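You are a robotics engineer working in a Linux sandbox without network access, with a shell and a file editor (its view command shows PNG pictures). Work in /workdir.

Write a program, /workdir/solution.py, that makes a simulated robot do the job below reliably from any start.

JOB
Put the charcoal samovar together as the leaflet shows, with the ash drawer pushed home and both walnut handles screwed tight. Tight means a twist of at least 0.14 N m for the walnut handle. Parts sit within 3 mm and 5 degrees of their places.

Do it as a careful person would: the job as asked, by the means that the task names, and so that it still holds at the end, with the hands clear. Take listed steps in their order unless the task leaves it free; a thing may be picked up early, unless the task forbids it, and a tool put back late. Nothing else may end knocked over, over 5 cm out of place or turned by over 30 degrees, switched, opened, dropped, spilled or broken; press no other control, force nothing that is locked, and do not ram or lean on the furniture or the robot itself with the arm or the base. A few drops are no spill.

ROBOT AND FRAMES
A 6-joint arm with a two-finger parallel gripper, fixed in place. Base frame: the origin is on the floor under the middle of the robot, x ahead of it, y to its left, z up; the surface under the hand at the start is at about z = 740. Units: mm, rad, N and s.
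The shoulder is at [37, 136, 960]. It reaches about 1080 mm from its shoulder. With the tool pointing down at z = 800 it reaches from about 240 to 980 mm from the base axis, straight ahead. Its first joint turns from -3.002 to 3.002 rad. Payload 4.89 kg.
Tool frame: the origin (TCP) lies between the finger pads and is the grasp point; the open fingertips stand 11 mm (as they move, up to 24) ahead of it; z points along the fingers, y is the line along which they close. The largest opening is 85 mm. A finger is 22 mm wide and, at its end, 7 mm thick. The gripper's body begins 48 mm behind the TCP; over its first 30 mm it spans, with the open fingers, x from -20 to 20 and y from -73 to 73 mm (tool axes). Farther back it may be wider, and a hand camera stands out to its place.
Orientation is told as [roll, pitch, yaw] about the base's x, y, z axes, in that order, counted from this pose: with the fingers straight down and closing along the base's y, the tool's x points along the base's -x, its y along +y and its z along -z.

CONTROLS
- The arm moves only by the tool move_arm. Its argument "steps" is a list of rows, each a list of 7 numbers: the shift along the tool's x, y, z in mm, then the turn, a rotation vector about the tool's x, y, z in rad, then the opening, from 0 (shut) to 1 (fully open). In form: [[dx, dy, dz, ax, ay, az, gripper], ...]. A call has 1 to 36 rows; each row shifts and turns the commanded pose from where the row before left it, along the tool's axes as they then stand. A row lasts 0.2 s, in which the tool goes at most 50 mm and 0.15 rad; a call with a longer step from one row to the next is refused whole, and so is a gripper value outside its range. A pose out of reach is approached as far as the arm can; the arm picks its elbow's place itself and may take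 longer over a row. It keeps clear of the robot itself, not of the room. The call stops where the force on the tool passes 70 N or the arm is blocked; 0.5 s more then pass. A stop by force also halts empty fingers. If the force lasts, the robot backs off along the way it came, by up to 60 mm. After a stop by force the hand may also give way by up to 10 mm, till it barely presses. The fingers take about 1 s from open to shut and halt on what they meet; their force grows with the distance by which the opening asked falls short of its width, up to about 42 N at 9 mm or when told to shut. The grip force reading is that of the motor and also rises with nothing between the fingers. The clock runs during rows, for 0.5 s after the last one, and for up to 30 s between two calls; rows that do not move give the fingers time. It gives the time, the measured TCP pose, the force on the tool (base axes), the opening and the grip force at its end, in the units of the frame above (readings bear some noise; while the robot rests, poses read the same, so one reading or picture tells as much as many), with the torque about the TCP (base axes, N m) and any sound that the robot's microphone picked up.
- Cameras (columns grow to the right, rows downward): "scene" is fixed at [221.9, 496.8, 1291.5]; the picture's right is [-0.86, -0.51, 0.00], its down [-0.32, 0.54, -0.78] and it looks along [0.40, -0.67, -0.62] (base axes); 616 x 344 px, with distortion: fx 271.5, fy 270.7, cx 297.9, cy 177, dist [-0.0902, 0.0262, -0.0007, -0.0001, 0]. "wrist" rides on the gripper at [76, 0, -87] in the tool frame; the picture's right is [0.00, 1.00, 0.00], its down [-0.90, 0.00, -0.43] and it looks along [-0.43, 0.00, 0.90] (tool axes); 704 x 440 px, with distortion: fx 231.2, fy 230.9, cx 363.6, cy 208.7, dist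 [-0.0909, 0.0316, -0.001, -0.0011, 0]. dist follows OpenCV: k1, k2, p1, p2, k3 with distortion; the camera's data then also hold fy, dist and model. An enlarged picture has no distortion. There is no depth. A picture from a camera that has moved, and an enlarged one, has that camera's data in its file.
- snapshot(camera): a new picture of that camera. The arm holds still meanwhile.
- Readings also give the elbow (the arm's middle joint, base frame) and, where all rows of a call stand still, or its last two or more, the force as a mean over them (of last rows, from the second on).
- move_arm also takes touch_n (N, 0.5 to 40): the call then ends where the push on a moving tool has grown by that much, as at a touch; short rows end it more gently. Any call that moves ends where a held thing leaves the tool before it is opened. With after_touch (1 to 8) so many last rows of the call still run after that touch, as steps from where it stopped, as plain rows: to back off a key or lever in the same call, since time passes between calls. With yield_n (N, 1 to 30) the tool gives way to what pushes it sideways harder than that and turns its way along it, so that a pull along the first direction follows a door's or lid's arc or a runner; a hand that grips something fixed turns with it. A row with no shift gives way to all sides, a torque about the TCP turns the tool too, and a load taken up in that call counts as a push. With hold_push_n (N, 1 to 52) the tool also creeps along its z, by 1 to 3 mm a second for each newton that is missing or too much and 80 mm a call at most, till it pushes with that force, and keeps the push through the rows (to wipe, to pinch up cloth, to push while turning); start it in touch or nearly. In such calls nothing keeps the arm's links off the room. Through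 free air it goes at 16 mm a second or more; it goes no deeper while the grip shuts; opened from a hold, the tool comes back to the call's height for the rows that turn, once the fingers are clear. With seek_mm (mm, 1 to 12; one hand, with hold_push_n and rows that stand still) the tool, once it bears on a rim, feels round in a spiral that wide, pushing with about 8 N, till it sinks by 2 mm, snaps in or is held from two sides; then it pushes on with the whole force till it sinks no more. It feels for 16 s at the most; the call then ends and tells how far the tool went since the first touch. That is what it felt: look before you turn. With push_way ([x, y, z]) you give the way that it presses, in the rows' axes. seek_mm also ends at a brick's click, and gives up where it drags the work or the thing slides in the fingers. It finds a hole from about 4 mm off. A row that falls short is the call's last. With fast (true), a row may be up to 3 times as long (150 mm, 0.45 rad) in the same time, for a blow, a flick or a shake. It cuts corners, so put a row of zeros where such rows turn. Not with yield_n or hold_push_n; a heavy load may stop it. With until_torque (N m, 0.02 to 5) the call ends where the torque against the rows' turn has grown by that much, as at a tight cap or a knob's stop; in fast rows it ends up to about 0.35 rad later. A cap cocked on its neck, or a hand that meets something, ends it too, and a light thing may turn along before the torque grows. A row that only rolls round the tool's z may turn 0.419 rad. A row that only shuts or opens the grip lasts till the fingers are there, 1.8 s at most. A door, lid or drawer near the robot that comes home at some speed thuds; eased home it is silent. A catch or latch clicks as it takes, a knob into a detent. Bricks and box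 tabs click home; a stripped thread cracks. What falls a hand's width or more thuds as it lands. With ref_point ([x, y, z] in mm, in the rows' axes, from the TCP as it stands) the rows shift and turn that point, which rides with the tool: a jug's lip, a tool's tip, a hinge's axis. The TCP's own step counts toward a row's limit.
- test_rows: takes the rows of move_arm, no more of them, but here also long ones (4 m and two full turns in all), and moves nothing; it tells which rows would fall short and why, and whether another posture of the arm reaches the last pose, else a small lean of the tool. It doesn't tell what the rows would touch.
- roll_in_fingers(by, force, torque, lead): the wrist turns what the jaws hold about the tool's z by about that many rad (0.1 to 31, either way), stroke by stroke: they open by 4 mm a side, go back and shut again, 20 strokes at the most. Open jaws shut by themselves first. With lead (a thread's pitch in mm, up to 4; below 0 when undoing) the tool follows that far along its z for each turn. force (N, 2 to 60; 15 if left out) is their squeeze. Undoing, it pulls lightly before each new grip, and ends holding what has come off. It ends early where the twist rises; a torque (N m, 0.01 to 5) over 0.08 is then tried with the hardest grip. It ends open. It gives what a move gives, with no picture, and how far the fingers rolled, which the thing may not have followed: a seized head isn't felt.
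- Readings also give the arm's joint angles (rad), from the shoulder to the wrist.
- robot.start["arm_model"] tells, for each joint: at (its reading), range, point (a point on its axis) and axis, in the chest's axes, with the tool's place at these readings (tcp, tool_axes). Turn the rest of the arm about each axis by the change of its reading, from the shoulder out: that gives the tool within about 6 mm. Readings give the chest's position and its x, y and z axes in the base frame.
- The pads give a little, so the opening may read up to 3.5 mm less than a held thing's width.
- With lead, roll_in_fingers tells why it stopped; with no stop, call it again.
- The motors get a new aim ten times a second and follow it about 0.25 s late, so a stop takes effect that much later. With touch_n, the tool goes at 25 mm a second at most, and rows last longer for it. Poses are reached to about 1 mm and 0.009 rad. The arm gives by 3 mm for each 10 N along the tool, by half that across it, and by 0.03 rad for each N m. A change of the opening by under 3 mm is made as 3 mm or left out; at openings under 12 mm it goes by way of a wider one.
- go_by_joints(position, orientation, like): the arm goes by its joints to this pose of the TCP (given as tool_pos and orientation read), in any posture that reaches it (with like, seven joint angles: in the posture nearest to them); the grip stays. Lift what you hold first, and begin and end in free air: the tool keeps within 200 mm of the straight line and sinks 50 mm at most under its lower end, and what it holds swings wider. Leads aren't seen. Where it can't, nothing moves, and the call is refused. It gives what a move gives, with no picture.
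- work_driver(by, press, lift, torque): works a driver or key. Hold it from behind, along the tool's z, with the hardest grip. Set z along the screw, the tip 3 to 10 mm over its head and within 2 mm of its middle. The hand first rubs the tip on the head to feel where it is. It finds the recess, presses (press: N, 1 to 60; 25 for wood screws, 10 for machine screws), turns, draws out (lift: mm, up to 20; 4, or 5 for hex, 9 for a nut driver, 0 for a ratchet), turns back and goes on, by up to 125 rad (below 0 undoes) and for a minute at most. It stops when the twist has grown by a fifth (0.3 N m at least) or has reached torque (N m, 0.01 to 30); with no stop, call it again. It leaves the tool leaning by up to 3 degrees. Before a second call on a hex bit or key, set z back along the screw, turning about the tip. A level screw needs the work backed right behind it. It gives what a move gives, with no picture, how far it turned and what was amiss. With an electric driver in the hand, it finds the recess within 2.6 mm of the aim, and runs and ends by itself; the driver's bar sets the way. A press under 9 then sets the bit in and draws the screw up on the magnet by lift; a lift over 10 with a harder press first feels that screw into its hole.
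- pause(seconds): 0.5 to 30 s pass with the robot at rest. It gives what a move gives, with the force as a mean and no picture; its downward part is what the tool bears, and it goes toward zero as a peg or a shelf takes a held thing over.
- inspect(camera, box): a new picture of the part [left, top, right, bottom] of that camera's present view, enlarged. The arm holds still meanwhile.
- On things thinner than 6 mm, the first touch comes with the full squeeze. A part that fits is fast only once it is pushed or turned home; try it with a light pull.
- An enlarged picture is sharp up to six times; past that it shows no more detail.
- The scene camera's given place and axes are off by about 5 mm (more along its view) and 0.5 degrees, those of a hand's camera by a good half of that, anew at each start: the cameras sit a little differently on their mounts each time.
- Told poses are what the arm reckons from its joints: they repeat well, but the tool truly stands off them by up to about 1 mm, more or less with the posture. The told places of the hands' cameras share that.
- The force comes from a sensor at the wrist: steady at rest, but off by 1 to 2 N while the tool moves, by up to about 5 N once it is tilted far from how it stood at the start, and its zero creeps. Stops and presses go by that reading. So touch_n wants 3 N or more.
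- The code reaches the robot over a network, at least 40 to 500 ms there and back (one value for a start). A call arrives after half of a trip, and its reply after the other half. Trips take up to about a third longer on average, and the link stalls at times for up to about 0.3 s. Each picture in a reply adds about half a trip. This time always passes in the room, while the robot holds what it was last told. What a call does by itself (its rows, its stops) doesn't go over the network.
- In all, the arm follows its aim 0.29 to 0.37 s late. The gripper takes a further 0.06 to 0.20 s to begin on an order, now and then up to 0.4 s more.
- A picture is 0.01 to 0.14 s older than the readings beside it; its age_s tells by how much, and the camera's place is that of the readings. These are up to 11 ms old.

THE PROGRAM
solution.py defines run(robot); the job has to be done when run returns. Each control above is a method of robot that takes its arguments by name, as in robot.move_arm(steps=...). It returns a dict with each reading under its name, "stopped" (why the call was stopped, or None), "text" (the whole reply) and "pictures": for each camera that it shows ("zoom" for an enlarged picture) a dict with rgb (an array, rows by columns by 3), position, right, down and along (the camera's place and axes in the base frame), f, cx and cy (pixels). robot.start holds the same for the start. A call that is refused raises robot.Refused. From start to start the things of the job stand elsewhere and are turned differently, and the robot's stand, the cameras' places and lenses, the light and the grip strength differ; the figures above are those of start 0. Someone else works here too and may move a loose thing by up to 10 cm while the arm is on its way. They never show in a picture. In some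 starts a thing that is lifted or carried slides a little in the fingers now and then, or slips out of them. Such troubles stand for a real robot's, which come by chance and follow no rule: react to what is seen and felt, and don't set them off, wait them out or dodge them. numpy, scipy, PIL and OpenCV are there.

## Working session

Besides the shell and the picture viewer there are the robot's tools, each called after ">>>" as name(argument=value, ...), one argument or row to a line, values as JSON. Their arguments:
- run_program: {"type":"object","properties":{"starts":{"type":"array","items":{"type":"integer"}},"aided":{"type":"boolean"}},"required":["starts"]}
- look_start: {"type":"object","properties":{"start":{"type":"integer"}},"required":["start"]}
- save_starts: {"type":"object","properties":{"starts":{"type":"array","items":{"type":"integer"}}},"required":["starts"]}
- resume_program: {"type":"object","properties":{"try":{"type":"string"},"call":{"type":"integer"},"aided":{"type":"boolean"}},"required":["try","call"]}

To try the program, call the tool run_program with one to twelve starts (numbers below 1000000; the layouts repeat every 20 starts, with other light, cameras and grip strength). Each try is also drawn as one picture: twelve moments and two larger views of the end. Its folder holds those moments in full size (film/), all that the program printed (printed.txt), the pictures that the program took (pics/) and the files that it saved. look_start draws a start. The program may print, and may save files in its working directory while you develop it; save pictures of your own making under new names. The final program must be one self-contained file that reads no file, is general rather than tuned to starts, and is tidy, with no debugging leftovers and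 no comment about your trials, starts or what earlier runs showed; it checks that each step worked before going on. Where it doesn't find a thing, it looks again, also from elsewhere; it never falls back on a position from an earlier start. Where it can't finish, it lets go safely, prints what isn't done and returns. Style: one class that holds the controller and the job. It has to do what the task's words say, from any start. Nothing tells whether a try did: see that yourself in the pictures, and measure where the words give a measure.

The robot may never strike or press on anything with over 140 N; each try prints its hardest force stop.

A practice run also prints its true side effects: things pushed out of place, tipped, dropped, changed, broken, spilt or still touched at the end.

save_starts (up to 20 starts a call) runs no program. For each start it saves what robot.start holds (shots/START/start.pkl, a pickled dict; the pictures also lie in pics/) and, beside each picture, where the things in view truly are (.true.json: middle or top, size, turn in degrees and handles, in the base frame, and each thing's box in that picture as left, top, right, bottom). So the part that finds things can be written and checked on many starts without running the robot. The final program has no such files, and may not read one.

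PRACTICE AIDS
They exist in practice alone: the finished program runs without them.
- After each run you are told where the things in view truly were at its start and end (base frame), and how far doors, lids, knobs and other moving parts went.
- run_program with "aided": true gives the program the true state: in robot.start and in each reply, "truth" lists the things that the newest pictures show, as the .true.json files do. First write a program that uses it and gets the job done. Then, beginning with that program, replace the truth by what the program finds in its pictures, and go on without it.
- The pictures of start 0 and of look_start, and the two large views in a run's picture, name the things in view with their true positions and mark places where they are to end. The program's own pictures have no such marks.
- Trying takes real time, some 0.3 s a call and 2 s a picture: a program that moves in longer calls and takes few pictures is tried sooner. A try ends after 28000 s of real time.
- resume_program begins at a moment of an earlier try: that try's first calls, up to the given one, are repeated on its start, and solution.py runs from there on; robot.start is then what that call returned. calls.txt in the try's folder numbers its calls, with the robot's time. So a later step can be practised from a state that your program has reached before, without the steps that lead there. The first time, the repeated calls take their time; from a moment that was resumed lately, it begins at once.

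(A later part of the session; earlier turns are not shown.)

```bash
cd /workdir && cut -c1-260 runs/014_start1/log.txt | head -120
```

```text
   #1 t4 move_arm n15  [601.0, 0.6, 1146.1] [0.0, 0.0, 0.0] F[0.0, 0.4, -0.2] gap 85.2   
   #2 picture 1 f=365
      cpu 2.2 | amovar:l s1.00 e0.80 c0.74 d[-2.0, 0.3, 1.7] t0/0 | tray:l s0.84 e0.70 c0.77  | tray:l s0.76 e0.80 c0.52 
   #3 t10 move_arm n14  [631.7, -188.8, 1009.4] [0.0, 0.0, 0.0] F[0.3, 0.6, -0.1] gap 85.2   
   #4 t12 move_arm n6 {'touch_n': 8} [631.7, -188.6, 986.7] [0.0, 0.0, 0.0] F[0.0, 0.7, 0.2] gap 85.2   
   #5 picture 2 f=378
      cpu 0.1 | amovar:l s0.98 e0.60 c0.70 d[-2.0, 0.3, 1.7] t0/0 | tray:l s0.29 e0.71 c0.80 d[0.3, 0.3, -5.0] t0/0 | tray:l s0.10 e0.68 c0.65 d[-7.8, 567.9, -5.0] t0/0
   #6 t16 move_arm n18  [596.4, 45.1, 980.5] [0.004, -0.302, -1.302] F[-0.7, -0.1, -0.7] gap 85.2   
   #7 t17 move_arm n2 {'touch_n': 8} [596.5, 45.1, 979.4] [0.003, -0.302, -1.304] F[-0.5, -0.1, -0.9] gap 85.2   
   #8 picture 3 f=370
      cpu 0.1 | amovar:l s1.00 e0.64 c0.69 d[-2.0, 0.3, 1.7] t0/0 | tray:l s0.74 e0.66 c0.59 d[0.3, 0.3, -5.0] t0/0
   #9 t22 move_arm n20  [512.8, 31.7, 936.9] [0.0, -0.902, 0.002] F[-0.4, -0.8, 0.8] gap 85.2   
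   #10 t23 move_arm n2 {'touch_n': 8} [512.7, 31.3, 932.9] [0.0, -0.902, 0.002] F[-0.4, 0.0, 0.9] gap 85.2   
   #11 picture 4 f=360
      cpu 0.1 | amovar:l s0.95 e0.77 c0.93 d[-2.0, 0.3, 1.7] t0/0
   #12 t28 move_arm n20  [594.1, 16.0, 979.5] [0.001, -0.302, 1.298] F[1.0, 1.0, 0.4] gap 85.2   
   #13 picture 5 f=370
      cpu 0.1 | amovar:l s1.00 e0.67 c0.74 d[-2.0, 0.3, 1.7] t0/0 | tray:l s0.80 e0.60 c0.52 d[-1.8, -6.1, 0.0] t0/0
   #14 t32 move_arm n18  [631.2, 251.6, 986.9] [0.002, 0.004, 0.002] F[-0.1, 0.5, -0.4] gap 85.2   
   #15 picture 6 f=378
CALIB True [643.1, 30.1, 740.2] [0.1, 0.2, 1.7] [-0.0014 -0.0005 -0.003 ]
      cpu 0.5 | amovar:l s0.98 e0.80 c0.82 d[-0.4, 0.1, 1.8] t0/0 | tray:l s0.18 e0.78 c0.59 d[-1.8, -6.1, 0.0] t0/0
   #16 t37 move_arm n16  [381.1, 267.1, 1025.4] [-0.002, -0.302, 0.604] F[0.6, 0.1, -0.1] gap 85.2   
   #17 picture 7 f=385
      cpu 0.1 | amovar:l s0.24 e0.74 c1.00 d[-0.4, 0.1, 1.8] t0/0 | tray:l s1.00 e0.66 c0.44 d[-1.8, -6.1, 0.0] t0/0
   #18 t41 move_arm n17  [381.8, 350.8, 1025.3] [-0.002, -0.304, -0.599] F[-0.5, 0.2, 0.0] gap 85.2   
   #19 picture 8 f=385
      cpu 26.7 | amovar:l s0.17 e0.85 c0.16  | tray:l s0.12 e0.74 c0.15 d[6.3, -573.7, 0.0] t0/0 | tray:l s0.61 e0.69 c0.78 d[-3.3, 0.1, 0.3] t2/0 | p bowl:l s1.00 e0.87 c0.97 d[-0.8, 0.5, 0.1] t0/0 | e pipe:l s0.67 e0.33 c0.58 d[-308.5, 606.3, -43.5] t82/0 | 
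   #20 t75 move_arm n29  [389.5, -300.9, 1025.1] [0.0, -0.298, 0.6] F[0.6, 0.7, 0.3] gap 85.2   
   #21 picture 9 f=385
      cpu 0.1 | amovar:l s0.19 e0.81 c0.95  | tray:l s1.00 e0.67 c0.74 d[0.3, 0.3, -5.0] t0/0 | tray:l s0.15 e0.87 c0.35 d[-9.3, 574.1, -4.7] t2/0 | teapot:l s0.11 e0.57 c0.66 d[-0.1, -0.2, 0.2] t0/0
   #22 t79 move_arm n17  [390.4, -217.8, 1025.3] [0.002, -0.304, -0.597] F[-0.8, 0.1, -0.1] gap 85.2   
   #23 picture 10 f=383
      cpu 13.6 | amovar:l s0.16 e0.76 c0.83 d[-0.4, 0.1, 1.8] t0/0 | tray:l s0.89 e0.74 c0.78 d[-2.3, -0.5, -4.8] t0/0 | drawer:l s1.00 e0.71 c0.68 d[-0.1, 0.1, -0.0] t0/0 | ap key:l s1.00 e0.62 c0.70 d[-0.3, 0.6, -0.2] t0/0 | handle:l s1.00 e0.70 c0.72 d[-0.5
   #24 t96 move_arm n12  [346.8, -258.2, 954.8] [0.0, -0.3, 0.004] F[0.4, 0.6, 0.2] gap 85.2   
   #25 t98 move_arm n5 {'touch_n': 8} [346.8, -258.1, 936.4] [0.0, -0.3, 0.004] F[-0.4, 0.5, 0.2] gap 85.2   
   #26 picture 11 f=480
PICK ash drawer [370.0, -258.3, 744.2] tilt 0.00 cost 0.85 open 38 [ 1.57  0.47 -0.  ] -> [ 0.79  0.33 -0.33]
      cpu 2.6 | tray:l s0.72 e0.72 c0.78 d[-2.3, -0.5, -4.8] t0/0 | drawer:l s1.00 e0.75 c0.77 d[-0.0, 0.2, 0.0] t0/0 | ap key:l s1.00 e0.66 c0.76 d[-0.3, -0.1, -0.2] t0/0 | handle:l s1.00 e0.74 c0.82 d[-0.2, -0.5, 0.2] t0/0 | handle:l s0.99 e0.71 c0.67 d[-0.2
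   #27 t106 move_arm n20  [371.1, -339.9, 926.3] [-0.001, -0.471, 1.571] F[0.9, 1.4, 1.2] gap 38.4   
   #28 t111 move_arm n23 {'touch_n': 8} [370.8, -338.4, 818.4] [-0.001, -0.471, 1.571] F[1.2, 1.2, 1.0] gap 38.4   
   #29 picture 12 f=507
      cpu 0.4 | tray:l s0.53 e0.44 c0.84 d[-2.3, -0.5, -4.8] t0/0 | tray:l s0.46 e0.69 c0.29 d[-9.3, 574.1, -4.7] t2/0 | drawer:l s1.00 e0.80 c0.66 d[0.3, 1.0, -0.0] t0/0 | ap key:l s0.82 e0.70 c0.76 d[0.3, -0.2, -0.2] t0/0 | handle:l s0.51 e0.67 c0.62 d[-0.2,
   #30 t113 move_arm n3  [371.5, -331.0, 804.5] [-0.001, -0.471, 1.571] F[1.3, 0.6, 1.2] gap 38.4   
   #31 t115 move_arm n8 {'touch_n': 6} [371.9, -314.9, 773.1] [-0.002, -0.469, 1.571] F[1.4, 0.9, 1.0] gap 38.4   
      LAG [1.6, 0.9, -1.3] 
   #32 t117 move_arm n2  [371.8, -315.0, 773.2] [-0.002, -0.471, 1.571] F[1.2, 0.6, 1.2] gap 16.0   
      LAG [1.5, 0.8, -1.2] 
   #33 t122 move_arm n22  [498.9, -114.2, 938.7] [-0.004, -0.475, 0.787] F[0.4, 0.3, 0.3] gap 16.0   
   #34 t129 move_arm n33 {'touch_n': 8} [500.3, -113.3, 781.2] [-0.004, -0.475, 0.787] F[0.5, 0.3, 0.9] gap 16.0   
      LAG [2.0, 1.3, -1.0] 
   #35 t131 move_arm n9 {'touch_n': 8} [521.8, -93.3, 781.9] [-0.004, -0.475, 0.787] F[0.4, 1.0, 0.4] gap 16.0  stopped in row 9: the force on the tool changed by as much as was aske 
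Once more: something is in the way.
   #36 t133 move_arm n3  [521.9, -93.5, 782.0] [-0.004, -0.475, 0.787] F[0.5, 1.1, 0.4] gap 16.0   
   #37 t134 move_arm n6 {'touch_n': 10} [521.8, -93.4, 806.7] [-0.004, -0.475, 0.787] F[0.6, 0.9, -0.5] gap 16.0   
   #38 t140 move_arm n23  [467.5, -271.7, 815.1] [-0.003, -0.477, 0.79] F[0.8, 1.4, 2.4] gap 16.0   
      LAG [0.0, -0.9, 2.0] 
   #39 t141 move_arm n4 {'touch_n': 8} [467.4, -272.1, 801.4] [-0.005, -0.476, 0.787] F[-0.1, -0.8, 5.0] gap 16.0   
      LAG [-0.1, -1.3, 3.2] 
   #40 t143 move_arm n9 {'touch_n': 4} [467.5, -272.4, 778.5] [-0.007, -0.473, 0.789] F[-0.1, 0.6, 2.1] gap 16.0  stopped in row 8: the force on the tool changed by as much as was aske 
   #41 t145 move_arm n2  [467.5, -272.3, 778.5] [-0.007, -0.473, 0.789] F[0.6, 1.3, 1.1] gap 38.0   
   #42 t147 move_arm n9  [451.6, -287.5, 823.2] [-0.007, -0.473, 0.789] F[0.7, 1.0, 0.3] gap 38.0   
   #43 t151 move_arm n16  [484.7, -229.8, 941.5] [0.002, -0.298, 0.0] F[0.2, 0.2, 0.0] gap 85.2   
   #44 picture 13 f=481
      cpu 7.4 | amovar:l s0.11 e0.78 c0.61 d[-0.4, 0.1, 1.8] t0/0 | tray:l s0.64 e0.54 c0.83 d[-2.3, -0.5, -4.8] t0/0 | drawer:l s1.00 e0.53 c0.53 d[13.0, -2.8, -23.0] t0/25 | ap key:l s1.00 e0.67 c0.76 d[0.5, 0.1, -0.2] t0/0 | handle:l s1.00 e0.71 c0.75 d[0.3
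   #45 t162 move_arm n15  [503.7, -256.9, 936.8] [0.0, -0.298, 0.899] F[0.8, 1.0, 0.3] gap 85.2   
   #46 t163 move_arm n2 {'touch_n': 8} [503.9, -256.8, 935.7] [0.0, -0.298, 0.899] F[0.8, 0.9, 0.5] gap 85.2   
      LAG [1.5, 1.3, -0.8] 
   #47 picture 14 f=478
PICK ash drawer [506.5, -236.4, 782.6] tilt 2.78 cost 1.55 open 48 [-2.41 -0.29  0.31] -> [-0.    0.    0.79]
      cpu 37.0 | tray:l s0.56 e0.47 c0.85 d[-2.3, -0.5, -4.8] t0/0 | drawer:l s1.00 e0.74 c0.74 d[4.3, 3.1, -7.6] t159/25 | handle:l s1.00 e0.66 c0.79 d[0.3, -0.4, 0.2] t0/0 | handle:l s1.00 e0.75 c0.75 d[-0.2, -0.4, 0.8] t91/90
   #48 t202 move_arm n34  [546.0, -199.6, 925.7] [0.011, -0.426, -2.41] F[-0.3, 0.7, -0.5] gap 48.4   
   #49 t206 move_arm n19 {'touch_n': 8} [545.3, -200.6, 839.7] [0.011, -0.426, -2.41] F[-0.2, 0.7, -0.4] gap 48.4   
   #50 picture 15 f=502
Once more: the ash drawer lies otherwise than it seemed.
      cpu 7.3 | tray:l s0.68 e0.47 c0.54 d[-2.3, -0.5, -4.8] t0/0 | drawer:l s0.62 e0.49 c0.81 d[27.6, -97.6, 27.5] t97/25 | ap key:l s1.00 e0.65 c0.47 d[0.6, 0.3, -0.2] t0/0 | handle:l s1.00 e0.75 c0.80 d[0.3, -0.4, 0.1] t0/0 | handle:l s0.63 e0.60 c0.83 d[-0
   #51 t220 move_arm n28  [508.7, -333.0, 986.1] [-0.002, -0.295, -0.003] F[0.2, 0.7, -0.1] gap 85.2   
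   #52 picture 16 f=483
      cpu 7.8 | tray:l s0.51 e0.52 c0.80 d[-2.3, -0.5, -4.8] t0/0 | drawer:l s1.00 e0.48 c0.72 d[9.6, 7.6, -23.0] t0/25 | ap key:l s1.00 e0.71 c0.87 d[0.4, 0.1, -0.2] t0/0 | handle:l s0.83 e0.64 c0.78 d[0.3, 0.0, 0.2] t0/0 | handle:l s0.28 e0.71 c0.77 d[-0.2, 
   #53 t231 move_arm n15  [499.2, -247.6, 941.8] [-0.004, -0.298, 0.897] F[-0.1, 0.1, 0.8] gap 85.2   
   #54 t233 move_arm n3 {'touch_n': 8} [498.9, -247.4, 935.8] [-0.004, -0.298, 0.897] F[0.4, 0.3, 0.7] gap 85.2   
   #55 picture 17 f=482
PICK ash drawer [511.8, -230.3, 744.2] tilt 0.00 cost 0.68 open 29 [ 0.71  0.31 -0.36] -> [ 0.79  0.33 -0.33]
      cpu 2.2 | tray:l s0.55 e0.47 c0.84 d[-2.3, -0.5, -4.8] t0/0 | drawer:l s1.00 e0.48 c0.67 d[6.4, 6.3, -23.0] t0/25 | handle:l s1.00 e0.70 c0.72 d[0.3, -0.2, 0.2] t0/0 | handle:l s1.00 e0.74 c0.74 d[-0.2, -0.2, 0.8] t90/90
   #56 t239 move_arm n10  [450.7, -282.4, 926.1] [0.004, -0.466, 0.704] F[0.9, 0.8, 0.8] gap 29.6   
   #57 t244 move_arm n23 {'touch_n': 8} [450.8, -282.4, 817.6] [0.004, -0.466, 0.704] F[0.3, 0.6, 0.9] gap 29.6   
   #58 picture 18 f=516
Once more: the ash drawer lies otherwise than it seemed.
      cpu 7.1 | tray:l s0.39 e0.26 c0.83 d[-2.3, -0.5, -4.8] t0/0 | drawer:l s1.00 e0.57 c0.75 d[159.9, 147.0, -21.8] t94/25 | ap key:l s0.16 e0.79 c0.86 d[0.4, 0.1, -0.2] t0/0 | handle:l s1.00 e0.74 c0.70 d[0.5, -0.4, 0.0] t0/0 | handle:l s0.67 e0.74 c0.72 d[
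   #59 t256 move_arm n18  [642.8, -89.1, 934.4] [-0.007, -0.299, -0.005] F[-0.1, 0.1, 0.1] gap 85.2   
      LAG [2.0, 0.1, -3.3] 
   #60 picture 19 f=475
      cpu 1.4 | amovar:l s0.47 e0.79 c0.67 d[-0.4, 0.1, 1.8] t0/0
   #61 t261 move_arm n15  [628.7, -135.8, 1006.1] [-0.004, -0.298, 0.899] F[0.6, 0.6, 0.2] gap 85.2   
      LAG [2.0, 1.0, -2.9] 
   #62 picture 20 f=383
      cpu 26.2 | amovar:l s0.78 e0.77 c0.72 d[-0.4, 0.1, 1.8] t0/0 | tray:l s0.17 e0.67 c0.77 d[-9.3, 574.1, -4.7] t2/0 | drawer:l s0.65 e0.59 c0.71 d[37.1, 42.1, 26.9] t89/25 | nk lid:l s0.48 e0.76 c0.78 d[-0.6, -9.0, 0.1] t0/0 | ot lid:l s1.00 e0.81 c0.75 d[
   #63 t292 move_arm n22  [529.2, -174.1, 985.4] [-0.004, -0.3, -0.908] F[0.1, 0.1, -0.5] gap 85.2   
      LAG [1.5, 1.5, -2.5] 
   #64 t293 move_arm n2 {'touch_n': 8} [529.1, -174.2, 983.3] [-0.003, -0.3, -0.906] F[-0.4, 0.3, -0.2] gap 85.2   
      LAG [1.4, 1.4, -3.1] 
   #65 picture 21 f=479
      cpu 26.2 | tray:l s0.65 e0.61 c0.79 d[-2.3, -0.5, -4.8] t0/0 | drawer:l s1.00 e0.76 c0.54 d[2.1, -0.6, -1.8] t25/25 | ap key:l s1.00 e0.61 c0.50 d[0.6, 0.5, -0.2] t0/0 | handle:l s1.00 e0.71 c0.72 d[0.5, 0.2, 0.2] t0/0 | handle:l s1.00 e0.67 c0.80 d[0.0,
   #66 t323 move_arm n15  [555.9, -235.6, 955.1] [-0.002, 0.103, -0.007] F[0.3, 0.6, -0.2] gap 85.2   
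      LAG [0.6, 1.2, -1.9] 
   #67 t324 move_arm n2 {'touch_n': 8} [555.8, -235.5, 950.6] [-0.002, 0.103, -0.007] F[0.3, 0.6, 0.1] gap 85.2   
      LAG [0.5, 1.3, -2.2] 
   #68 picture 22 f=478
PICK ash drawer [509.1, -231.8, 765.9] tilt 0.43 cost 1.11 open 48 [ 0.81  0.3  -0.02] -> [ 0.79 -0.11  0.11]
      cpu 14.8 | tray:l s0.68 e0.53 c0.87 d[-2.3, -0.5, -4.8] t0/0 | drawer:l s1.00 e0.70 c0.67 d[2.2, 0.2, -2.6] t25/25 | ap key:l s1.00 e0.73 c0.68 d[0.7, -0.1, -0.2] t0/0 | handle:l s1.00 e0.65 c0.85 d[0.5, 0.0, 0.2] t0/0 | handle:l s1.00 e0.68 c0.77 d[0.1,
   #69 t343 move_arm n14  [522.1, -241.3, 924.9] [0.196, -0.223, 0.777] F[0.9, 0.8, 0.5] gap 48.4   
      LAG [1.1, 1.2, -2.0] 
   #70 t347 move_arm n17 {'touch_n': 8} [521.3, -241.9, 847.5] [0.196, -0.223, 0.777] F[0.7, 1.1, 0.6] gap 48.4   
      LAG [0.3, 0.6, -2.1] 
   #71 picture 23 f=449
      cpu 0.2 | tray:l s0.36 e0.30 c0.79 d[-2.3, -0.5, -4.8] t0/0 | drawer:l s1.00 e0.74 c0.84 d[3.3, 2.4, -3.6] t24/25 | handle:l s1.00 e0.60 c0.74 d[0.6, -0.1, 0.2] t0/0 | handle:l s0.20 e0.65 c0.81 d[0.1, -0.2, 0.7] t90/90
   #72 t349 move_arm n3  [523.8, -234.2, 831.7] [0.195, -0.201, 0.775] F[0.8, 1.1, 0.2] gap 48.4   
      LAG [0.3, 0.9, -2.3] 
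   #73 t351 move_arm n8 {'touch_n': 6} [524.1, -224.9, 798.6] [0.195, -0.201, 0.775] F[0.7, 0.8, 0.7] gap 48.4   
   #74 t353 move_arm n2  [524.1, -225.1, 798.3] [0.197, -0.203, 0.775] F[0.6, -0.1, 2.2] gap 28.0   
```

View /workdir/runs/014_start1/film.png

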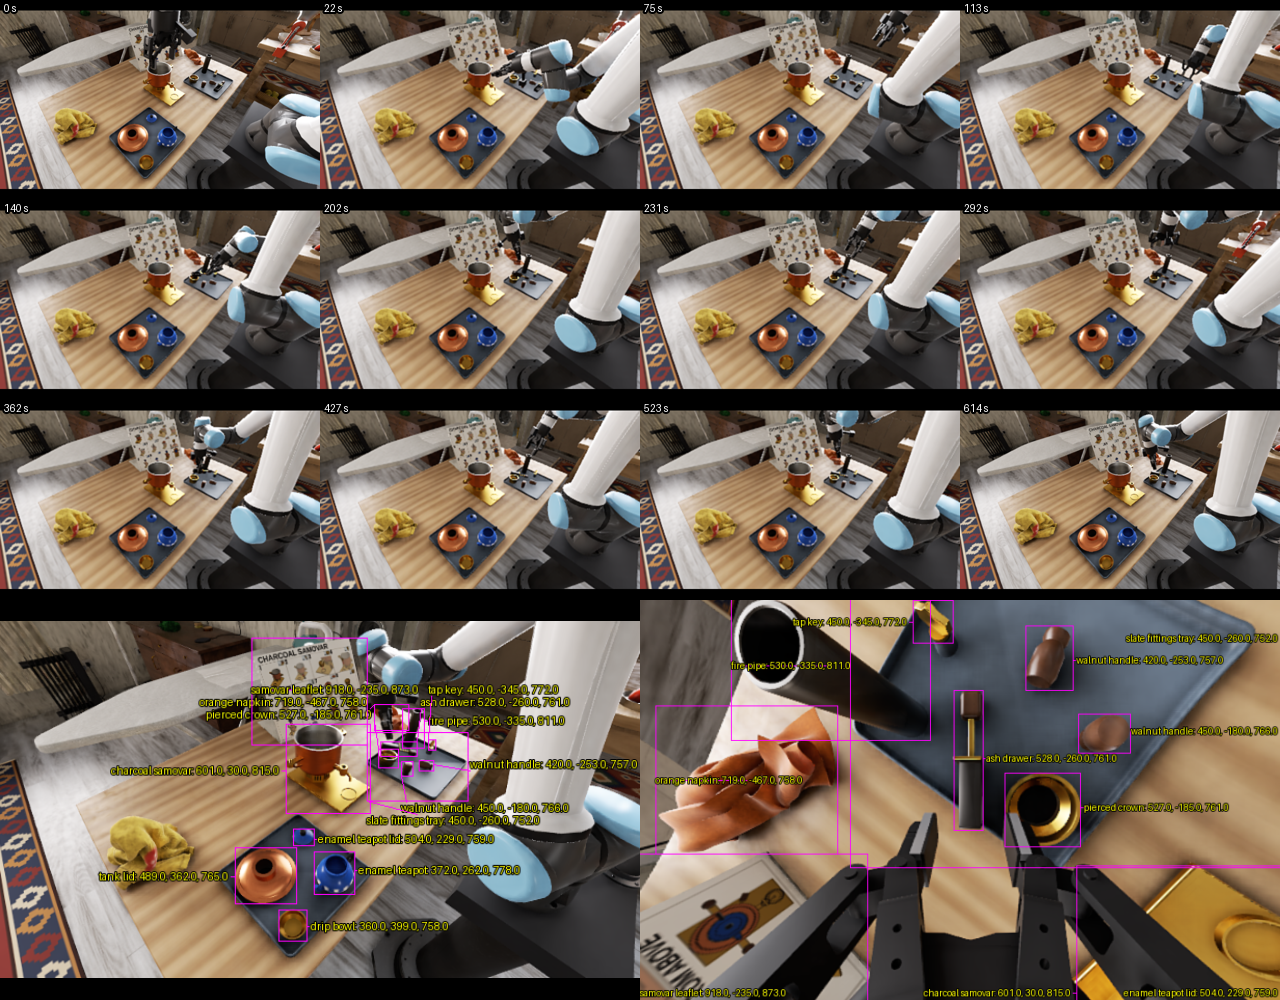

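```bash
cd /workdir && grep -n "" runs/014_start0/log.txt | grep -v "move_arm\|LAG" | cut -c1-420 | sed -n '18,140p'
```

```text
30:   #21 picture 9 f=386
31:      cpu 0.1 | amovar:l s0.20 e0.84 c0.97  | tray:l s1.00 e0.50 c0.68 d[7.7, 2.6, -5.1] t0/0 | tray:l s0.13 e0.90 c0.48 d[-8.7, 575.6, -4.9] t0/0
33:   #23 picture 10 f=387
34:      cpu 15.0 | amovar:l s0.30 e0.76 c0.66 d[-0.6, 0.6, 1.7] t0/0 | tray:l s0.91 e0.75 c0.74 d[-0.4, 0.1, -4.9] t0/0 | drawer:l s1.00 e0.69 c0.71 d[-0.2, 0.8, -0.1] t0/0 | ap key:l s1.00 e0.62 c0.71 d[0.0, 0.6, -0.2] t0/0 | handle:l s1.00 e0.68 c0.75 d[-0.1, 0.9, 0.7] t90/90 | handle:l s1.00 e0.77 c0.64 d[-0.2, 0.9, 0.1] t0/0
37:   #26 picture 11 f=483
38:PICK ash drawer [417.9, -294.2, 744.2] tilt 0.00 cost 0.82 open 38 [ 1.48  0.47 -0.04] -> [ 0.79  0.33 -0.33]
39:      cpu 2.9 | tray:l s0.75 e0.67 c0.74 d[-0.4, 0.1, -4.9] t0/0 | drawer:l s1.00 e0.74 c0.79 d[-0.1, 1.3, -0.0] t0/0 | ap key:l s1.00 e0.66 c0.74 d[0.2, 0.6, -0.2] t0/0 | handle:l s1.00 e0.70 c0.80 d[0.1, 0.8, 0.5] t90/90 | handle:l s1.00 e0.75 c0.84 d[-0.1, 0.6, 0.1] t0/0
43:   #29 picture 12 f=509
44:      cpu 0.4 | tray:l s0.55 e0.51 c0.83 d[-0.4, 0.1, -4.9] t0/0 | tray:l s0.44 e0.75 c0.43 d[-8.7, 575.6, -4.9] t0/0 | drawer:l s1.00 e0.79 c0.78 d[-0.4, 1.2, -0.1] t0/0 | ap key:l s0.79 e0.71 c0.75 d[-0.1, 0.5, -0.2] t0/0 | handle:l s0.09 e0.77 c0.53 d[0.1, 0.8, 0.5] t90/90 | nk lid:l s0.94 e0.78 c0.77 d[-2.1, -11.5, 0.0] t0/0 | teapot:l s0.99 e0.65 c0.83 d[-0.5, -5.7, 0.1] t0/0 | ot lid:l s1.00 e0.76 c0.56 d[-1
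53:   #36 picture 13 f=1033
54:      in hand shift [1.4, 1.1, -1.0] turn [ 0.007  0.006 -0.004]
55:      samovar True [0.0, 0.0, 0.0] 0.0
56:      cpu 0.3 | drawer:h s0.71 e0.61 c0.81 d[-1.9, 0.7, 0.5] t0/0
60:      push_home True off seat [-0.7, -0.7, -0.2]
63:   #42 picture 14 f=388
64:      samovar True [0.0, 0.0, 0.0] 0.0
65:SEATED True ash drawer off [0.3, -0.7, -0.2] [-0.006 -0.011 -0.004]
66:      cpu 0.2 | amovar:l s0.61 e0.72 c0.94 d[-0.6, 0.6, 1.7] t0/0 | tray:l s0.19 e0.67 c0.39 d[0.3, -1.4, 0.1] t0/0 | drawer:s s0.64 e0.74 c0.76 d[-0.4, 0.4, 0.7] t1/0 | nk lid:l s0.16 e0.64 c0.60 d[-2.1, -11.5, 0.0] t0/0 | ot lid:l s0.78 e0.67 c0.64 d[-1.2, -5.5, 0.1] t0/0
68:   #44 picture 15 f=483
69:PICK drip bowl [405.4, 360.7, 744.2] tilt 0.00 cost 0.77 open 78 [ 0.52  0.24 -0.41] -> [-0.   -0.   -0.47]
70:      cpu 13.2 | tray:l s0.41 e0.57 c0.66 d[0.3, -1.4, 0.1] t0/0 | p bowl:l s1.00 e0.80 c0.96 d[0.4, 0.7, 0.0] t0/0 | e pipe:l s0.14 e0.12 c0.07 d[-311.4, 624.0, -48.3] t86/0 | nk lid:l s0.69 e0.43 c0.74 d[1.2, -8.9, 0.1] t0/0 | teapot:l s0.95 e0.62 c0.83 d[-0.7, 2.5, 0.1] t0/0 | ot lid:l s0.52 e0.48 c0.62 d[-1.2, -5.5, 0.1] t0/0
73:   #47 picture 16 f=750
74:      cpu 0.1 | tray:l s0.25 e0.29 c0.39 d[0.3, -1.4, 0.1] t0/0 | p bowl:l s1.00 e0.78 c0.81 d[0.9, 1.3, 0.1] t0/0 | nk lid:l s0.49 e0.26 c0.66 d[1.2, -8.9, 0.1] t0/0
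81:   #54 picture 17 f=497
82:      in hand shift [-0.0, 0.8, -0.1] turn [ 0.    -0.008  0.   ]
83:      samovar True [0.0, 0.0, 0.0] 0.0
84:      cpu 0.1 | drawer:s s0.16 e0.72 c0.89 d[-0.4, 0.4, 0.7] t1/0 | p bowl:h s0.99 e0.74 c0.72 d[1.7, 1.0, 0.5] t1/0
88:      push_home True off seat [1.1, -0.2, 0.4]
91:   #60 picture 18 f=420
92:      samovar True [1.5, 0.7, -0.1] 0.0031
93:SEATED True drip bowl off [-0.3, -0.6, -0.2] [ 0.003 -0.006  0.   ]
94:      cpu 0.2 | amovar:l s0.51 e0.73 c0.69 d[0.9, 1.2, 1.6] t0/0 | drawer:s s0.47 e0.68 c0.86 d[1.2, 1.0, 0.6] t1/0 | p bowl:s s0.97 e0.74 c0.88 d[1.0, 0.4, -0.3] t0/0
96:   #62 picture 19 f=485
97:PICK tap key [490.4, -387.8, 744.1] tilt 0.00 cost 0.03 open 54 [-0.08 -0.01 -0.16] -> [ 0.    0.   -0.16]
98:      cpu 0.5 | tray:l s0.79 e0.63 c0.81 d[-0.4, 0.1, -4.9] t0/0 | ap key:l s1.00 e0.72 c0.69 d[0.4, 0.2, -0.2] t0/0 | handle:l s1.00 e0.76 c0.81 d[-0.4, -0.3, 0.7] t90/90 | handle:l s1.00 e0.72 c0.74 d[0.1, 0.2, 0.1] t0/0
101:   #65 picture 20 f=796
102:      cpu 0.1 | tray:l s0.47 e0.47 c0.86 d[-0.4, 0.1, -4.9] t0/0 | ap key:l s1.00 e0.74 c0.70 d[0.6, 0.6, -0.3] t0/0
112:   #72 picture 21 f=502
113:      in hand shift [-0.7, 0.6, 0.7] turn [0.019 0.017 0.002]
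114:      samovar True [-0.7, -0.4, -0.0] -0.0032
115:      cpu 0.2 | amovar:l s0.29 e0.76 c0.95 d[0.2, 1.0, 1.6] t0/0 | drawer:s s0.29 e0.69 c0.90 d[0.4, 0.8, 0.6] t1/0 | p bowl:s s0.92 e0.72 c0.90 d[0.3, 0.4, -0.4] t0/0 | ap key:h s0.99 e0.78 c0.90 d[1.1, 0.9, -1.0] t1/1
119:      push_home True off seat [0.1, -0.1, -1.1]
122:   #78 picture 22 f=484
123:      samovar True [0.0, 0.0, 0.0] -0.0
124:SEATED True tap key off [-0.6, -0.2, -0.6] [-0.002  0.002 -0.006]
125:      cpu 0.2 | amovar:l s0.41 e0.82 c0.89 d[0.2, 1.0, 1.6] t0/0 | drawer:s s0.28 e0.64 c0.86 d[0.4, 0.8, 0.6] t1/0 | p bowl:s s0.93 e0.75 c0.91 d[0.3, 0.4, -0.4] t0/0 | ap key:s s0.89 e0.65 c0.95 d[0.0, 0.8, -0.4] t0/0
127:   #80 picture 23 f=482
128:PICK walnut handle [504.1, -223.3, 744.1] tilt 0.00 cost 0.01 open 49 [0.02 0.   0.  ] -> [ 0.79 -0.   -0.  ]
129:      cpu 1.4 | amovar:l s0.23 e0.85 c0.86 d[0.2, 1.0, 1.6] t0/0 | holder:l s1.00 e0.82 c0.48  | tray:l s0.82 e0.65 c0.73 d[-0.4, 0.1, -4.9] t0/0 | drawer:s s0.19 e0.59 c0.47 d[0.4, 0.8, 0.6] t1/0 | p bowl:s s0.77 e0.82 c0.89 d[0.3, 0.4, -0.4] t0/0 | handle:l s1.00 e0.78 c0.75 d[-0.4, 0.0, 0.6] t90/90 | handle:l s1.00 e0.78 c0.66 d[0.1, 0.7, 0.1] t0/0
132:   #83 picture 24 f=790
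133:Once more: the walnut handle lies otherwise than it seemed.
134:      cpu 1.3 | tray:l s0.28 e0.62 c0.77 d[-0.4, 0.1, -4.9] t0/0 | handle:l s1.00 e0.79 c0.71 d[0.1, 0.3, 0.5] t89/90 | handle:l s0.89 e0.75 c0.70 d[0.4, 1.2, 0.3] t0/0
136:   #85 picture 25 f=482
137:PICK walnut handle [457.0, -199.2, 744.1] tilt 0.00 cost 0.01 open 49 [0.02 0.   0.  ] -> [ 0.79 -0.   -0.  ]
138:      cpu 1.5 | holder:l s1.00 e0.85 c0.45  | tray:l s0.81 e0.70 c0.71 d[-0.4, 0.1, -4.9] t0/0 | p bowl:s s0.78 e0.81 c0.86 d[0.3, 0.4, -0.4] t0/0 | handle:l s1.00 e0.76 c0.70 d[-0.4, 0.1, 0.5] t90/90 | handle:l s1.00 e0.75 c0.69 d[-0.0, 0.8, 0.1] t0/0
141:   #88 picture 26 f=787
142:      cpu 0.2 | tray:l s0.22 e0.67 c0.63 d[-0.4, 0.1, -4.9] t0/0 | handle:l s0.70 e0.78 c0.71 d[0.0, 0.1, 0.7] t90/90 | handle:l s1.00 e0.79 c0.59 d[0.4, 1.1, 0.2] t0/0
149:   #95 picture 27 f=658
150:      in hand shift [-0.5, 0.6, 0.1] turn [ 0.003 -0.001 -0.   ]
151:      samovar True [0.0, 1.1, -0.1] 0.0026
152:      cpu 0.2 | amovar:l s0.31 e0.75 c0.86 d[0.2, 1.9, 1.5] t0/0 | drawer:s s0.31 e0.66 c0.56 d[0.5, 1.8, 0.5] t1/0 | handle:h s1.00 e0.63 c0.41 d[-0.2, 0.7, 0.2] t0/0
155:      push_home True off seat [-0.0, -0.6, 6.5]
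156:   #98 t388 roll_in_fingers n0 {'by': 31, 'force': 15, 'torque': 0.2, 'lead': 1.0} [693.7, -127.3, 906.3] [0.007, -0.01, -3.052] F[0.2, 0.4, 0.1] gap 39.3 19.548  
157:   #99 t453 roll_in_fingers n0 {'by': 31, 'force': 15, 'torque': 0.2, 'lead': 1.0} [694.2, -127.4, 904.1] [-0.005, -0.003, -3.049] F[-0.1, 0.5, 0.5] gap 39.3 15.708  
158:   #100 t479 roll_in_fingers n0 {'by': 31, 'force': 15, 'torque': 0.2, 'lead': 1.0} [693.8, -127.4, 904.0] [0.002, 0.012, -1.311] F[-0.3, 0.2, 0.1] gap 39.3 2.251 the twist at the wrist rose to the torque asked for 
161:   #103 picture 28 f=522
162:      samovar True [0.0, 0.0, 0.0] -0.0
163:SEATED True walnut handle off [-0.3, -0.4, -0.1] [ 0.012 -0.001  0.   ]
164:      cpu 0.2 | amovar:l s0.28 e0.69 c0.67 d[0.2, 1.9, 1.5] t0/0 | holder:l s0.12 e0.62 c0.85  | tray:l s0.44 e0.63 c0.75 d[-0.4, 0.1, -4.9] t0/0 | handle:s s1.00 e0.76 c0.40 d[-0.2, 1.2, -0.3] t1/0
167:   #106 picture 29 f=483
168:PICK walnut handle [473.3, -295.7, 757.8] tilt 1.57 cost 2.14 open 49 [-1.45 -0.78 -0.11] -> [0.   0.   0.79]
169:      cpu 0.5 | holder:l s1.00 e0.83 c0.46  | tray:l s0.90 e0.72 c0.74 d[-0.4, 0.1, -4.9] t0/0 | handle:l s1.00 e0.74 c0.79 d[-0.5, 0.2, 0.7] t90/90
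172:   #109 picture 30 f=750
173:      cpu 0.1 | holder:l s0.87 e0.77 c0.61  | tray:l s0.62 e0.59 c0.20 d[-0.4, 0.1, -4.9] t0/0 | handle:l s1.00 e0.83 c0.56 d[-0.3, 0.3, 0.6] t90/90
178:   #114 picture 31 f=1130
179:      in hand shift [-0.7, 0.6, 0.4] turn [0.004 0.009 0.008]
180:      cpu 0.1 | handle:h s1.00 e0.66 c0.65 d[-0.0, 0.9, -0.3] t1/0
186:   #120 picture 32 f=485
187:      cpu 0.2 | holder:l s1.00 e0.84 c0.50  | tray:l s0.95 e0.70 c0.70 d[-0.4, 0.1, -4.9] t0/0 | p bowl:s s0.16 e0.84 c0.74 d[0.3, 2.2, -0.4] t0/0 | handle:l s1.00 e0.74 c0.64 d[-0.2, 0.6, 0.1] t0/0
189:   #122 picture 33 f=483
190:PICK walnut handle [469.8, -274.5, 744.1] tilt 0.00 cost 0.00 open 49 [ 0.01 -0.    0.  ] -> [-0.78  0.   -0.  ]
191:      cpu 1.3 | holder:l s1.00 e0.69 c0.45  | tray:l s0.84 e0.65 c0.82 d[-0.4, 0.1, -4.9] t0/0 | handle:l s1.00 e0.75 c0.56 d[-0.2, 0.5, 0.1] t0/0
194:   #125 picture 34 f=790
195:      cpu 0.1 | tray:l s0.39 e0.40 c0.71 d[-0.4, 0.1, -4.9] t0/0 | handle:l s1.00 e0.79 c0.38 d[0.0, 1.0, 0.1] t0/0
202:   #132 picture 35 f=655
203:      in hand shift [0.2, 0.5, 0.2] turn [ 0.001  0.001 -0.   ]
204:      samovar True [0.0, -0.6, -0.1] -0.0011
205:      cpu 0.4 | amovar:l s0.28 e0.67 c0.90 d[0.2, 1.2, 1.4] t0/0 | handle:h s1.00 e0.56 c0.51 d[-0.2, 0.7, 0.4] t0/0
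208:      push_home True off seat [0.1, -0.1, 6.0]
209:   #135 t636 roll_in_fingers n0 {'by': 31, 'force': 15, 'torque': 0.2, 'lead': 1.0} [692.6, 88.5, 907.0] [0.009, 0.012, -2.707] F[-0.2, 0.0, 0.0] gap 39.3 17.628  
210:   #136 t700 roll_in_fingers n0 {'by': 31, 'force': 15, 'torque': 0.2, 'lead': 1.0} [693.3, 88.6, 904.6] [0.0, -0.005, -2.7] F[-0.3, 0.0, 0.3] gap 39.3 15.708  
211:   #137 t737 roll_in_fingers n0 {'by': 31, 'force': 15, 'torque': 0.2, 'lead': 1.0} [693.6, 88.7, 905.1] [0.0, 0.002, 0.15] F[-0.7, -0.3, -0.2] gap 39.3 3.979 the twist at the wrist rose to the torque asked for 
214:   #140 picture 36 f=515
215:      samovar True [0.0, 0.0, 0.0] -0.0
216:SEATED True walnut handle off [-0.5, -0.1, -0.2] [ 0.021 -0.001  0.   ]
217:      cpu 0.2 | amovar:l s0.57 e0.83 c0.60 d[0.2, 1.2, 1.4] t0/0 | handle:s s1.00 e0.71 c0.27 d[0.4, 0.4, -0.1] t1/0
220:Looking for the fire pipe: the arm fell short.
222:   #143 picture 37 f=481
223:      cpu 3.6 | tray:l s0.22 e0.55 c0.32 d[0.3, -1.4, 0.1] t0/0 | e pipe:l s1.00 e0.82 c0.05 d[-289.2, 586.8, -51.9] t89/0 | teapot:l s0.75 e0.51 c0.74 d[-0.9, 2.2, 0.2] t0/0 | ot lid:l s0.36 e0.63 c0.82 d[-1.2, -5.5, 0.1] t0/0
225:   #145 picture 38 f=483
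226:      cpu 28.3 | tray:l s0.25 e0.52 c0.58 d[0.3, -1.4, 0.1] t0/0 | nk lid:l s0.19 e0.40 c0.32 d[1.2, -8.9, 0.1] t0/0 | teapot:l s0.89 e0.54 c0.77 d[-1.0, 2.1, 0.2] t0/0
229:   #147 picture 39 f=384
230:      cpu 25.2 | tray:l s0.19 e0.63 c0.62 d[0.3, -1.4, 0.1] t0/0 | teapot:l s0.55 e0.57 c0.69 d[-1.0, 2.1, 0.2] t0/0
233:Looking for the fire pipe: the arm fell short.
235:   #150 picture 40 f=386
236:      cpu 17.5 | tray:l s0.44 e0.71 c0.42 d[0.3, -1.4, 0.1] t0/0 | e pipe:l s0.86 e0.70 c0.01 d[-2.4, 597.6, -48.8] t90/0 | nk lid:l s0.62 e0.51 c0.76 d[1.2, -8.9, 0.1] t0/0 | teapot:l s1.00 e0.55 c0.64 d[-0.6, 2.1, 0.1] t0/0 | ot lid:l s0.88 e0.79 c0.77 d[0.7, 0.6, 0.1] t0/0
240:   #153 picture 41 f=483
241:      cpu 15.8 | tray:l s0.28 e0.56 c0.86 d[0.3, -1.4, 0.1] t0/0 | e pipe:l s0.54 e0.70 c-0.05 d[3.7, 727.9, -18.1] t61/0 | nk lid:l s0.35 e0.23 c0.44 d[1.2, -8.9, 0.1] t0/0 | teapot:l s0.50 e0.64 c0.72 d[-0.6, 2.1, 0.1] t0/0 | ot lid:l s1.00 e0.86 c0.85 d[0.3, 1.1, 0.1] t0/0
244:   #155 picture 42 f=480
245:Once more: there is no room to grip the fire pipe.
246:      cpu 30.8 | tray:l s0.42 e0.52 c0.79 d[0.3, -1.4, 0.1] t0/0 | e pipe:l s0.96 e0.62 c0.09 d[24.4, 714.7, -59.6] t89/0 | nk lid:l s0.90 e0.83 c0.91 d[-0.1, 1.3, 0.3] t0/0 |  crown:l s0.19 e0.48 c0.89 d[122.0, 684.8, 10.7] t95/0 | ot lid:l s1.00 e0.87 c0.87 d[0.3, 1.1, 0.1] t0/0
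250:   #158 picture 43 f=482
251:Once more: there is no room to grip the fire pipe.
252:      cpu 2.5 | tray:l s0.17 e0.46 c0.63 d[0.3, -1.4, 0.1] t0/0 | e pipe:l s0.76 e0.65 c0.10 d[24.9, 713.9, -63.2] t90/0 | nk lid:l s0.85 e0.73 c0.78 d[-0.1, 1.4, 0.4] t0/0 | ot lid:l s0.96 e0.85 c0.86 d[0.4, 1.1, 0.1] t0/0
257:   #161 picture 44 f=480
258:Once more: there is no room to grip the fire pipe.
259:      cpu 2.6 | tray:l s0.18 e0.46 c0.63 d[0.3, -1.4, 0.1] t0/0 | e pipe:l s0.79 e0.65 c0.07 d[24.1, 713.7, -62.6] t91/0 | nk lid:l s0.85 e0.72 c0.76 d[-0.5, 1.3, 0.4] t0/0 | ot lid:l s0.93 e0.85 c0.86 d[0.1, 1.0, 0.2] t0/0
261:   #163 picture 45 f=483
262:      cpu 5.2 | tray:l s0.18 e0.47 c0.64 d[0.3, -1.4, 0.1] t0/0 | e pipe:l s0.84 e0.66 c-0.05 d[24.2, 713.7, -62.3] t89/0 | nk lid:l s0.85 e0.74 c0.77 d[-0.2, 1.2, 0.5] t0/0 | ot lid:l s0.94 e0.85 c0.86 d[0.3, 0.9, 0.2] t0/0
264:   #165 picture 46 f=480
265:      cpu 17.9 | tray:l s0.17 e0.50 c0.70 d[0.3, -1.4, 0.1] t0/0 | nk lid:l s1.00 e0.78 c0.85 d[-0.1, 1.2, 0.4] t0/0
268:   #167 picture 47 f=387
269:      cpu 21.7 | tray:l s0.56 e0.59 c0.78 d[0.3, -1.4, 0.1] t0/0 | nk lid:l s1.00 e0.84 c0.74 d[-0.1, 1.8, 0.2] t0/0 |  crown:l s1.00 e0.42 c0.99 d[169.3, 668.9, 9.2] t90/0 | teapot:l s1.00 e0.58 c0.75 d[-0.3, 3.1, 0.1] t0/0 | ot lid:l s1.00 e0.85 c0.85 d[0.3, 1.8, 0.1] t0/0
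```

```bash
cd /workdir && sed -n '18,34p' runs/014_start0/log.txt | cut -c1-700; cat mont.py | head -20; python mont.py m.png 2 runs/014_start0/o007.jpg runs/014_start0/o008.jpg runs/014_start0/o009.jpg runs/014_start0/o010.jpg runs/014_start0/o015.jpg runs/014_start0/o037.jpg
```

```text
      cpu 0.1 | amovar:l s1.00 e0.44 c0.73 d[5.0, -1.7, 1.6] t0/0 | tray:l s0.80 e0.48 c0.49 d[-0.3, -5.4, 0.0] t0/0
   #14 t38 move_arm n18  [688.4, 197.3, 986.0] [0.0, -0.002, 0.0] F[0.2, -0.1, -0.2] gap 85.3   
   #15 picture 6 f=378
CALIB True [693.0, -19.4, 740.1] [2.5, -0.4, -2.9] [ 0.011  -0.0003  0.0012]
      cpu 0.5 | amovar:l s0.98 e0.82 c0.79 d[-0.6, 0.6, 1.7] t0/0 | tray:l s0.09 e0.66 c0.25 d[16.7, -574.4, -0.1] t0/0 | tray:l s0.18 e0.74 c0.64 d[-0.3, -5.4, 0.0] t0/0
   #16 t43 move_arm n16  [427.6, 226.5, 1025.7] [-0.004, -0.3, 0.598] F[-0.2, 1.2, 0.4] gap 85.3   
   #17 picture 7 f=386
      cpu 0.1 | amovar:l s0.20 e0.74 c0.93 d[-0.6, 0.6, 1.7] t0/0 | tray:l s1.00 e0.62 c0.44 d[-0.3, -5.4, 0.0] t0/0
   #18 t48 move_arm n17  [426.2, 309.7, 1025.7] [0.0, -0.302, -0.597] F[0.6, -0.5, 0.0] gap 85.3   
   #19 picture 8 f=387
      cpu 30.8 | amovar:l s0.14 e0.85 c0.16  | tray:l s0.09 e0.71 c0.15 d[16.7, -574.4, -0.1] t0/0 | tray:l s0.59 e0.59 c0.71 d[0.3, -1.4, 0.1] t0/0 | p bowl:l s1.00 e0.88 c0.97 d[0.3, 1.2, 0.0] t0/0 | e pipe:l s0.72 e0.39 c0.57 d[-311.4, 624.0, -48.3] t86/0 | nk lid:l s1.00 e0.83 c0.72 d[-0.2, 1.6, 0.2] t0/0 |  crown:l s1.00 e0.50 c0.97 d[122.0, 684.8, 10.7] t95/0 | teapot:l s1.00 e0.76 c0.80 d[-0.5, 1.3, 0.1] t0/0 | ot lid:l s1.00 e0.82 c0.79 d[0.5, 1.0, 0.1] t0/0
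   #20 t86 move_arm n29  [444.0, -342.5, 1025.2] [0.002, -0.3, 0.597] F[-0.4, 1.0, 0.1] gap 85.3   
   #21 picture 9 f=386
      cpu 0.1 | amovar:l s0.20 e0.84 c0.97  | tray:l s1.00 e0.50 c0.68 d[7.7, 2.6, -5.1] t0/0 | tray:l s0.13 e0.90 c0.48 d[-8.7, 575.6, -4.9] t0/0
   #22 t91 move_arm n17  [443.1, -259.5, 1025.9] [0.003, -0.302, -0.602] F[-0.3, -0.3, 0.1] gap 85.3   
   #23 picture 10 f=387
      cpu 15.0 | amovar:l s0.30 e0.76 c0.66 d[-0.6, 0.6, 1.7] t0/0 | tray:l s0.91 e0.75 c0.74 d[-0.4, 0.1, -4.9] t0/0 | drawer:l s1.00 e0.69 c0.71 d[-0.2, 0.8, -0.1] t0/0 | ap key:l s1.00 e0.62 c0.71 d[0.0, 0.6, -0.2] t0/0 | handle:l s1.00 e0.68 c0.75 d[-0.1, 0.9, 0.7] t90/90 | handle:l s1.00 e0.77 c0.64 d[-0.2, 0.9, 0.1] t0/0
import sys
from PIL import Image
# mont.py out cols [r] files
out=sys.argv[1]; cols=int(sys.argv[2]); fs=sys.argv[3:]
rot=False; sc=1
while fs[0] in('r',) or fs[0].startswith('x='):
    if fs[0]=='r': rot=True
    else: sc=float(fs[0][2:])
    fs=fs[1:]
ims=[Image.open(f).convert('RGB') for f in fs]
if rot: ims=[i.rotate(180) for i in ims]
if sc!=1: ims=[i.resize((int(i.width*sc),int(i.height*sc)),Image.LANCZOS) for i in ims]
w=max(i.width for i in ims);h=max(i.height for i in ims)
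rows=(len(ims)+cols-1)//cols
M=Image.new('RGB',(w*cols,h*rows))
for k,i in enumerate(ims): M.paste(i,((k%cols)*w,(k//cols)*h))
M.save(out)
```

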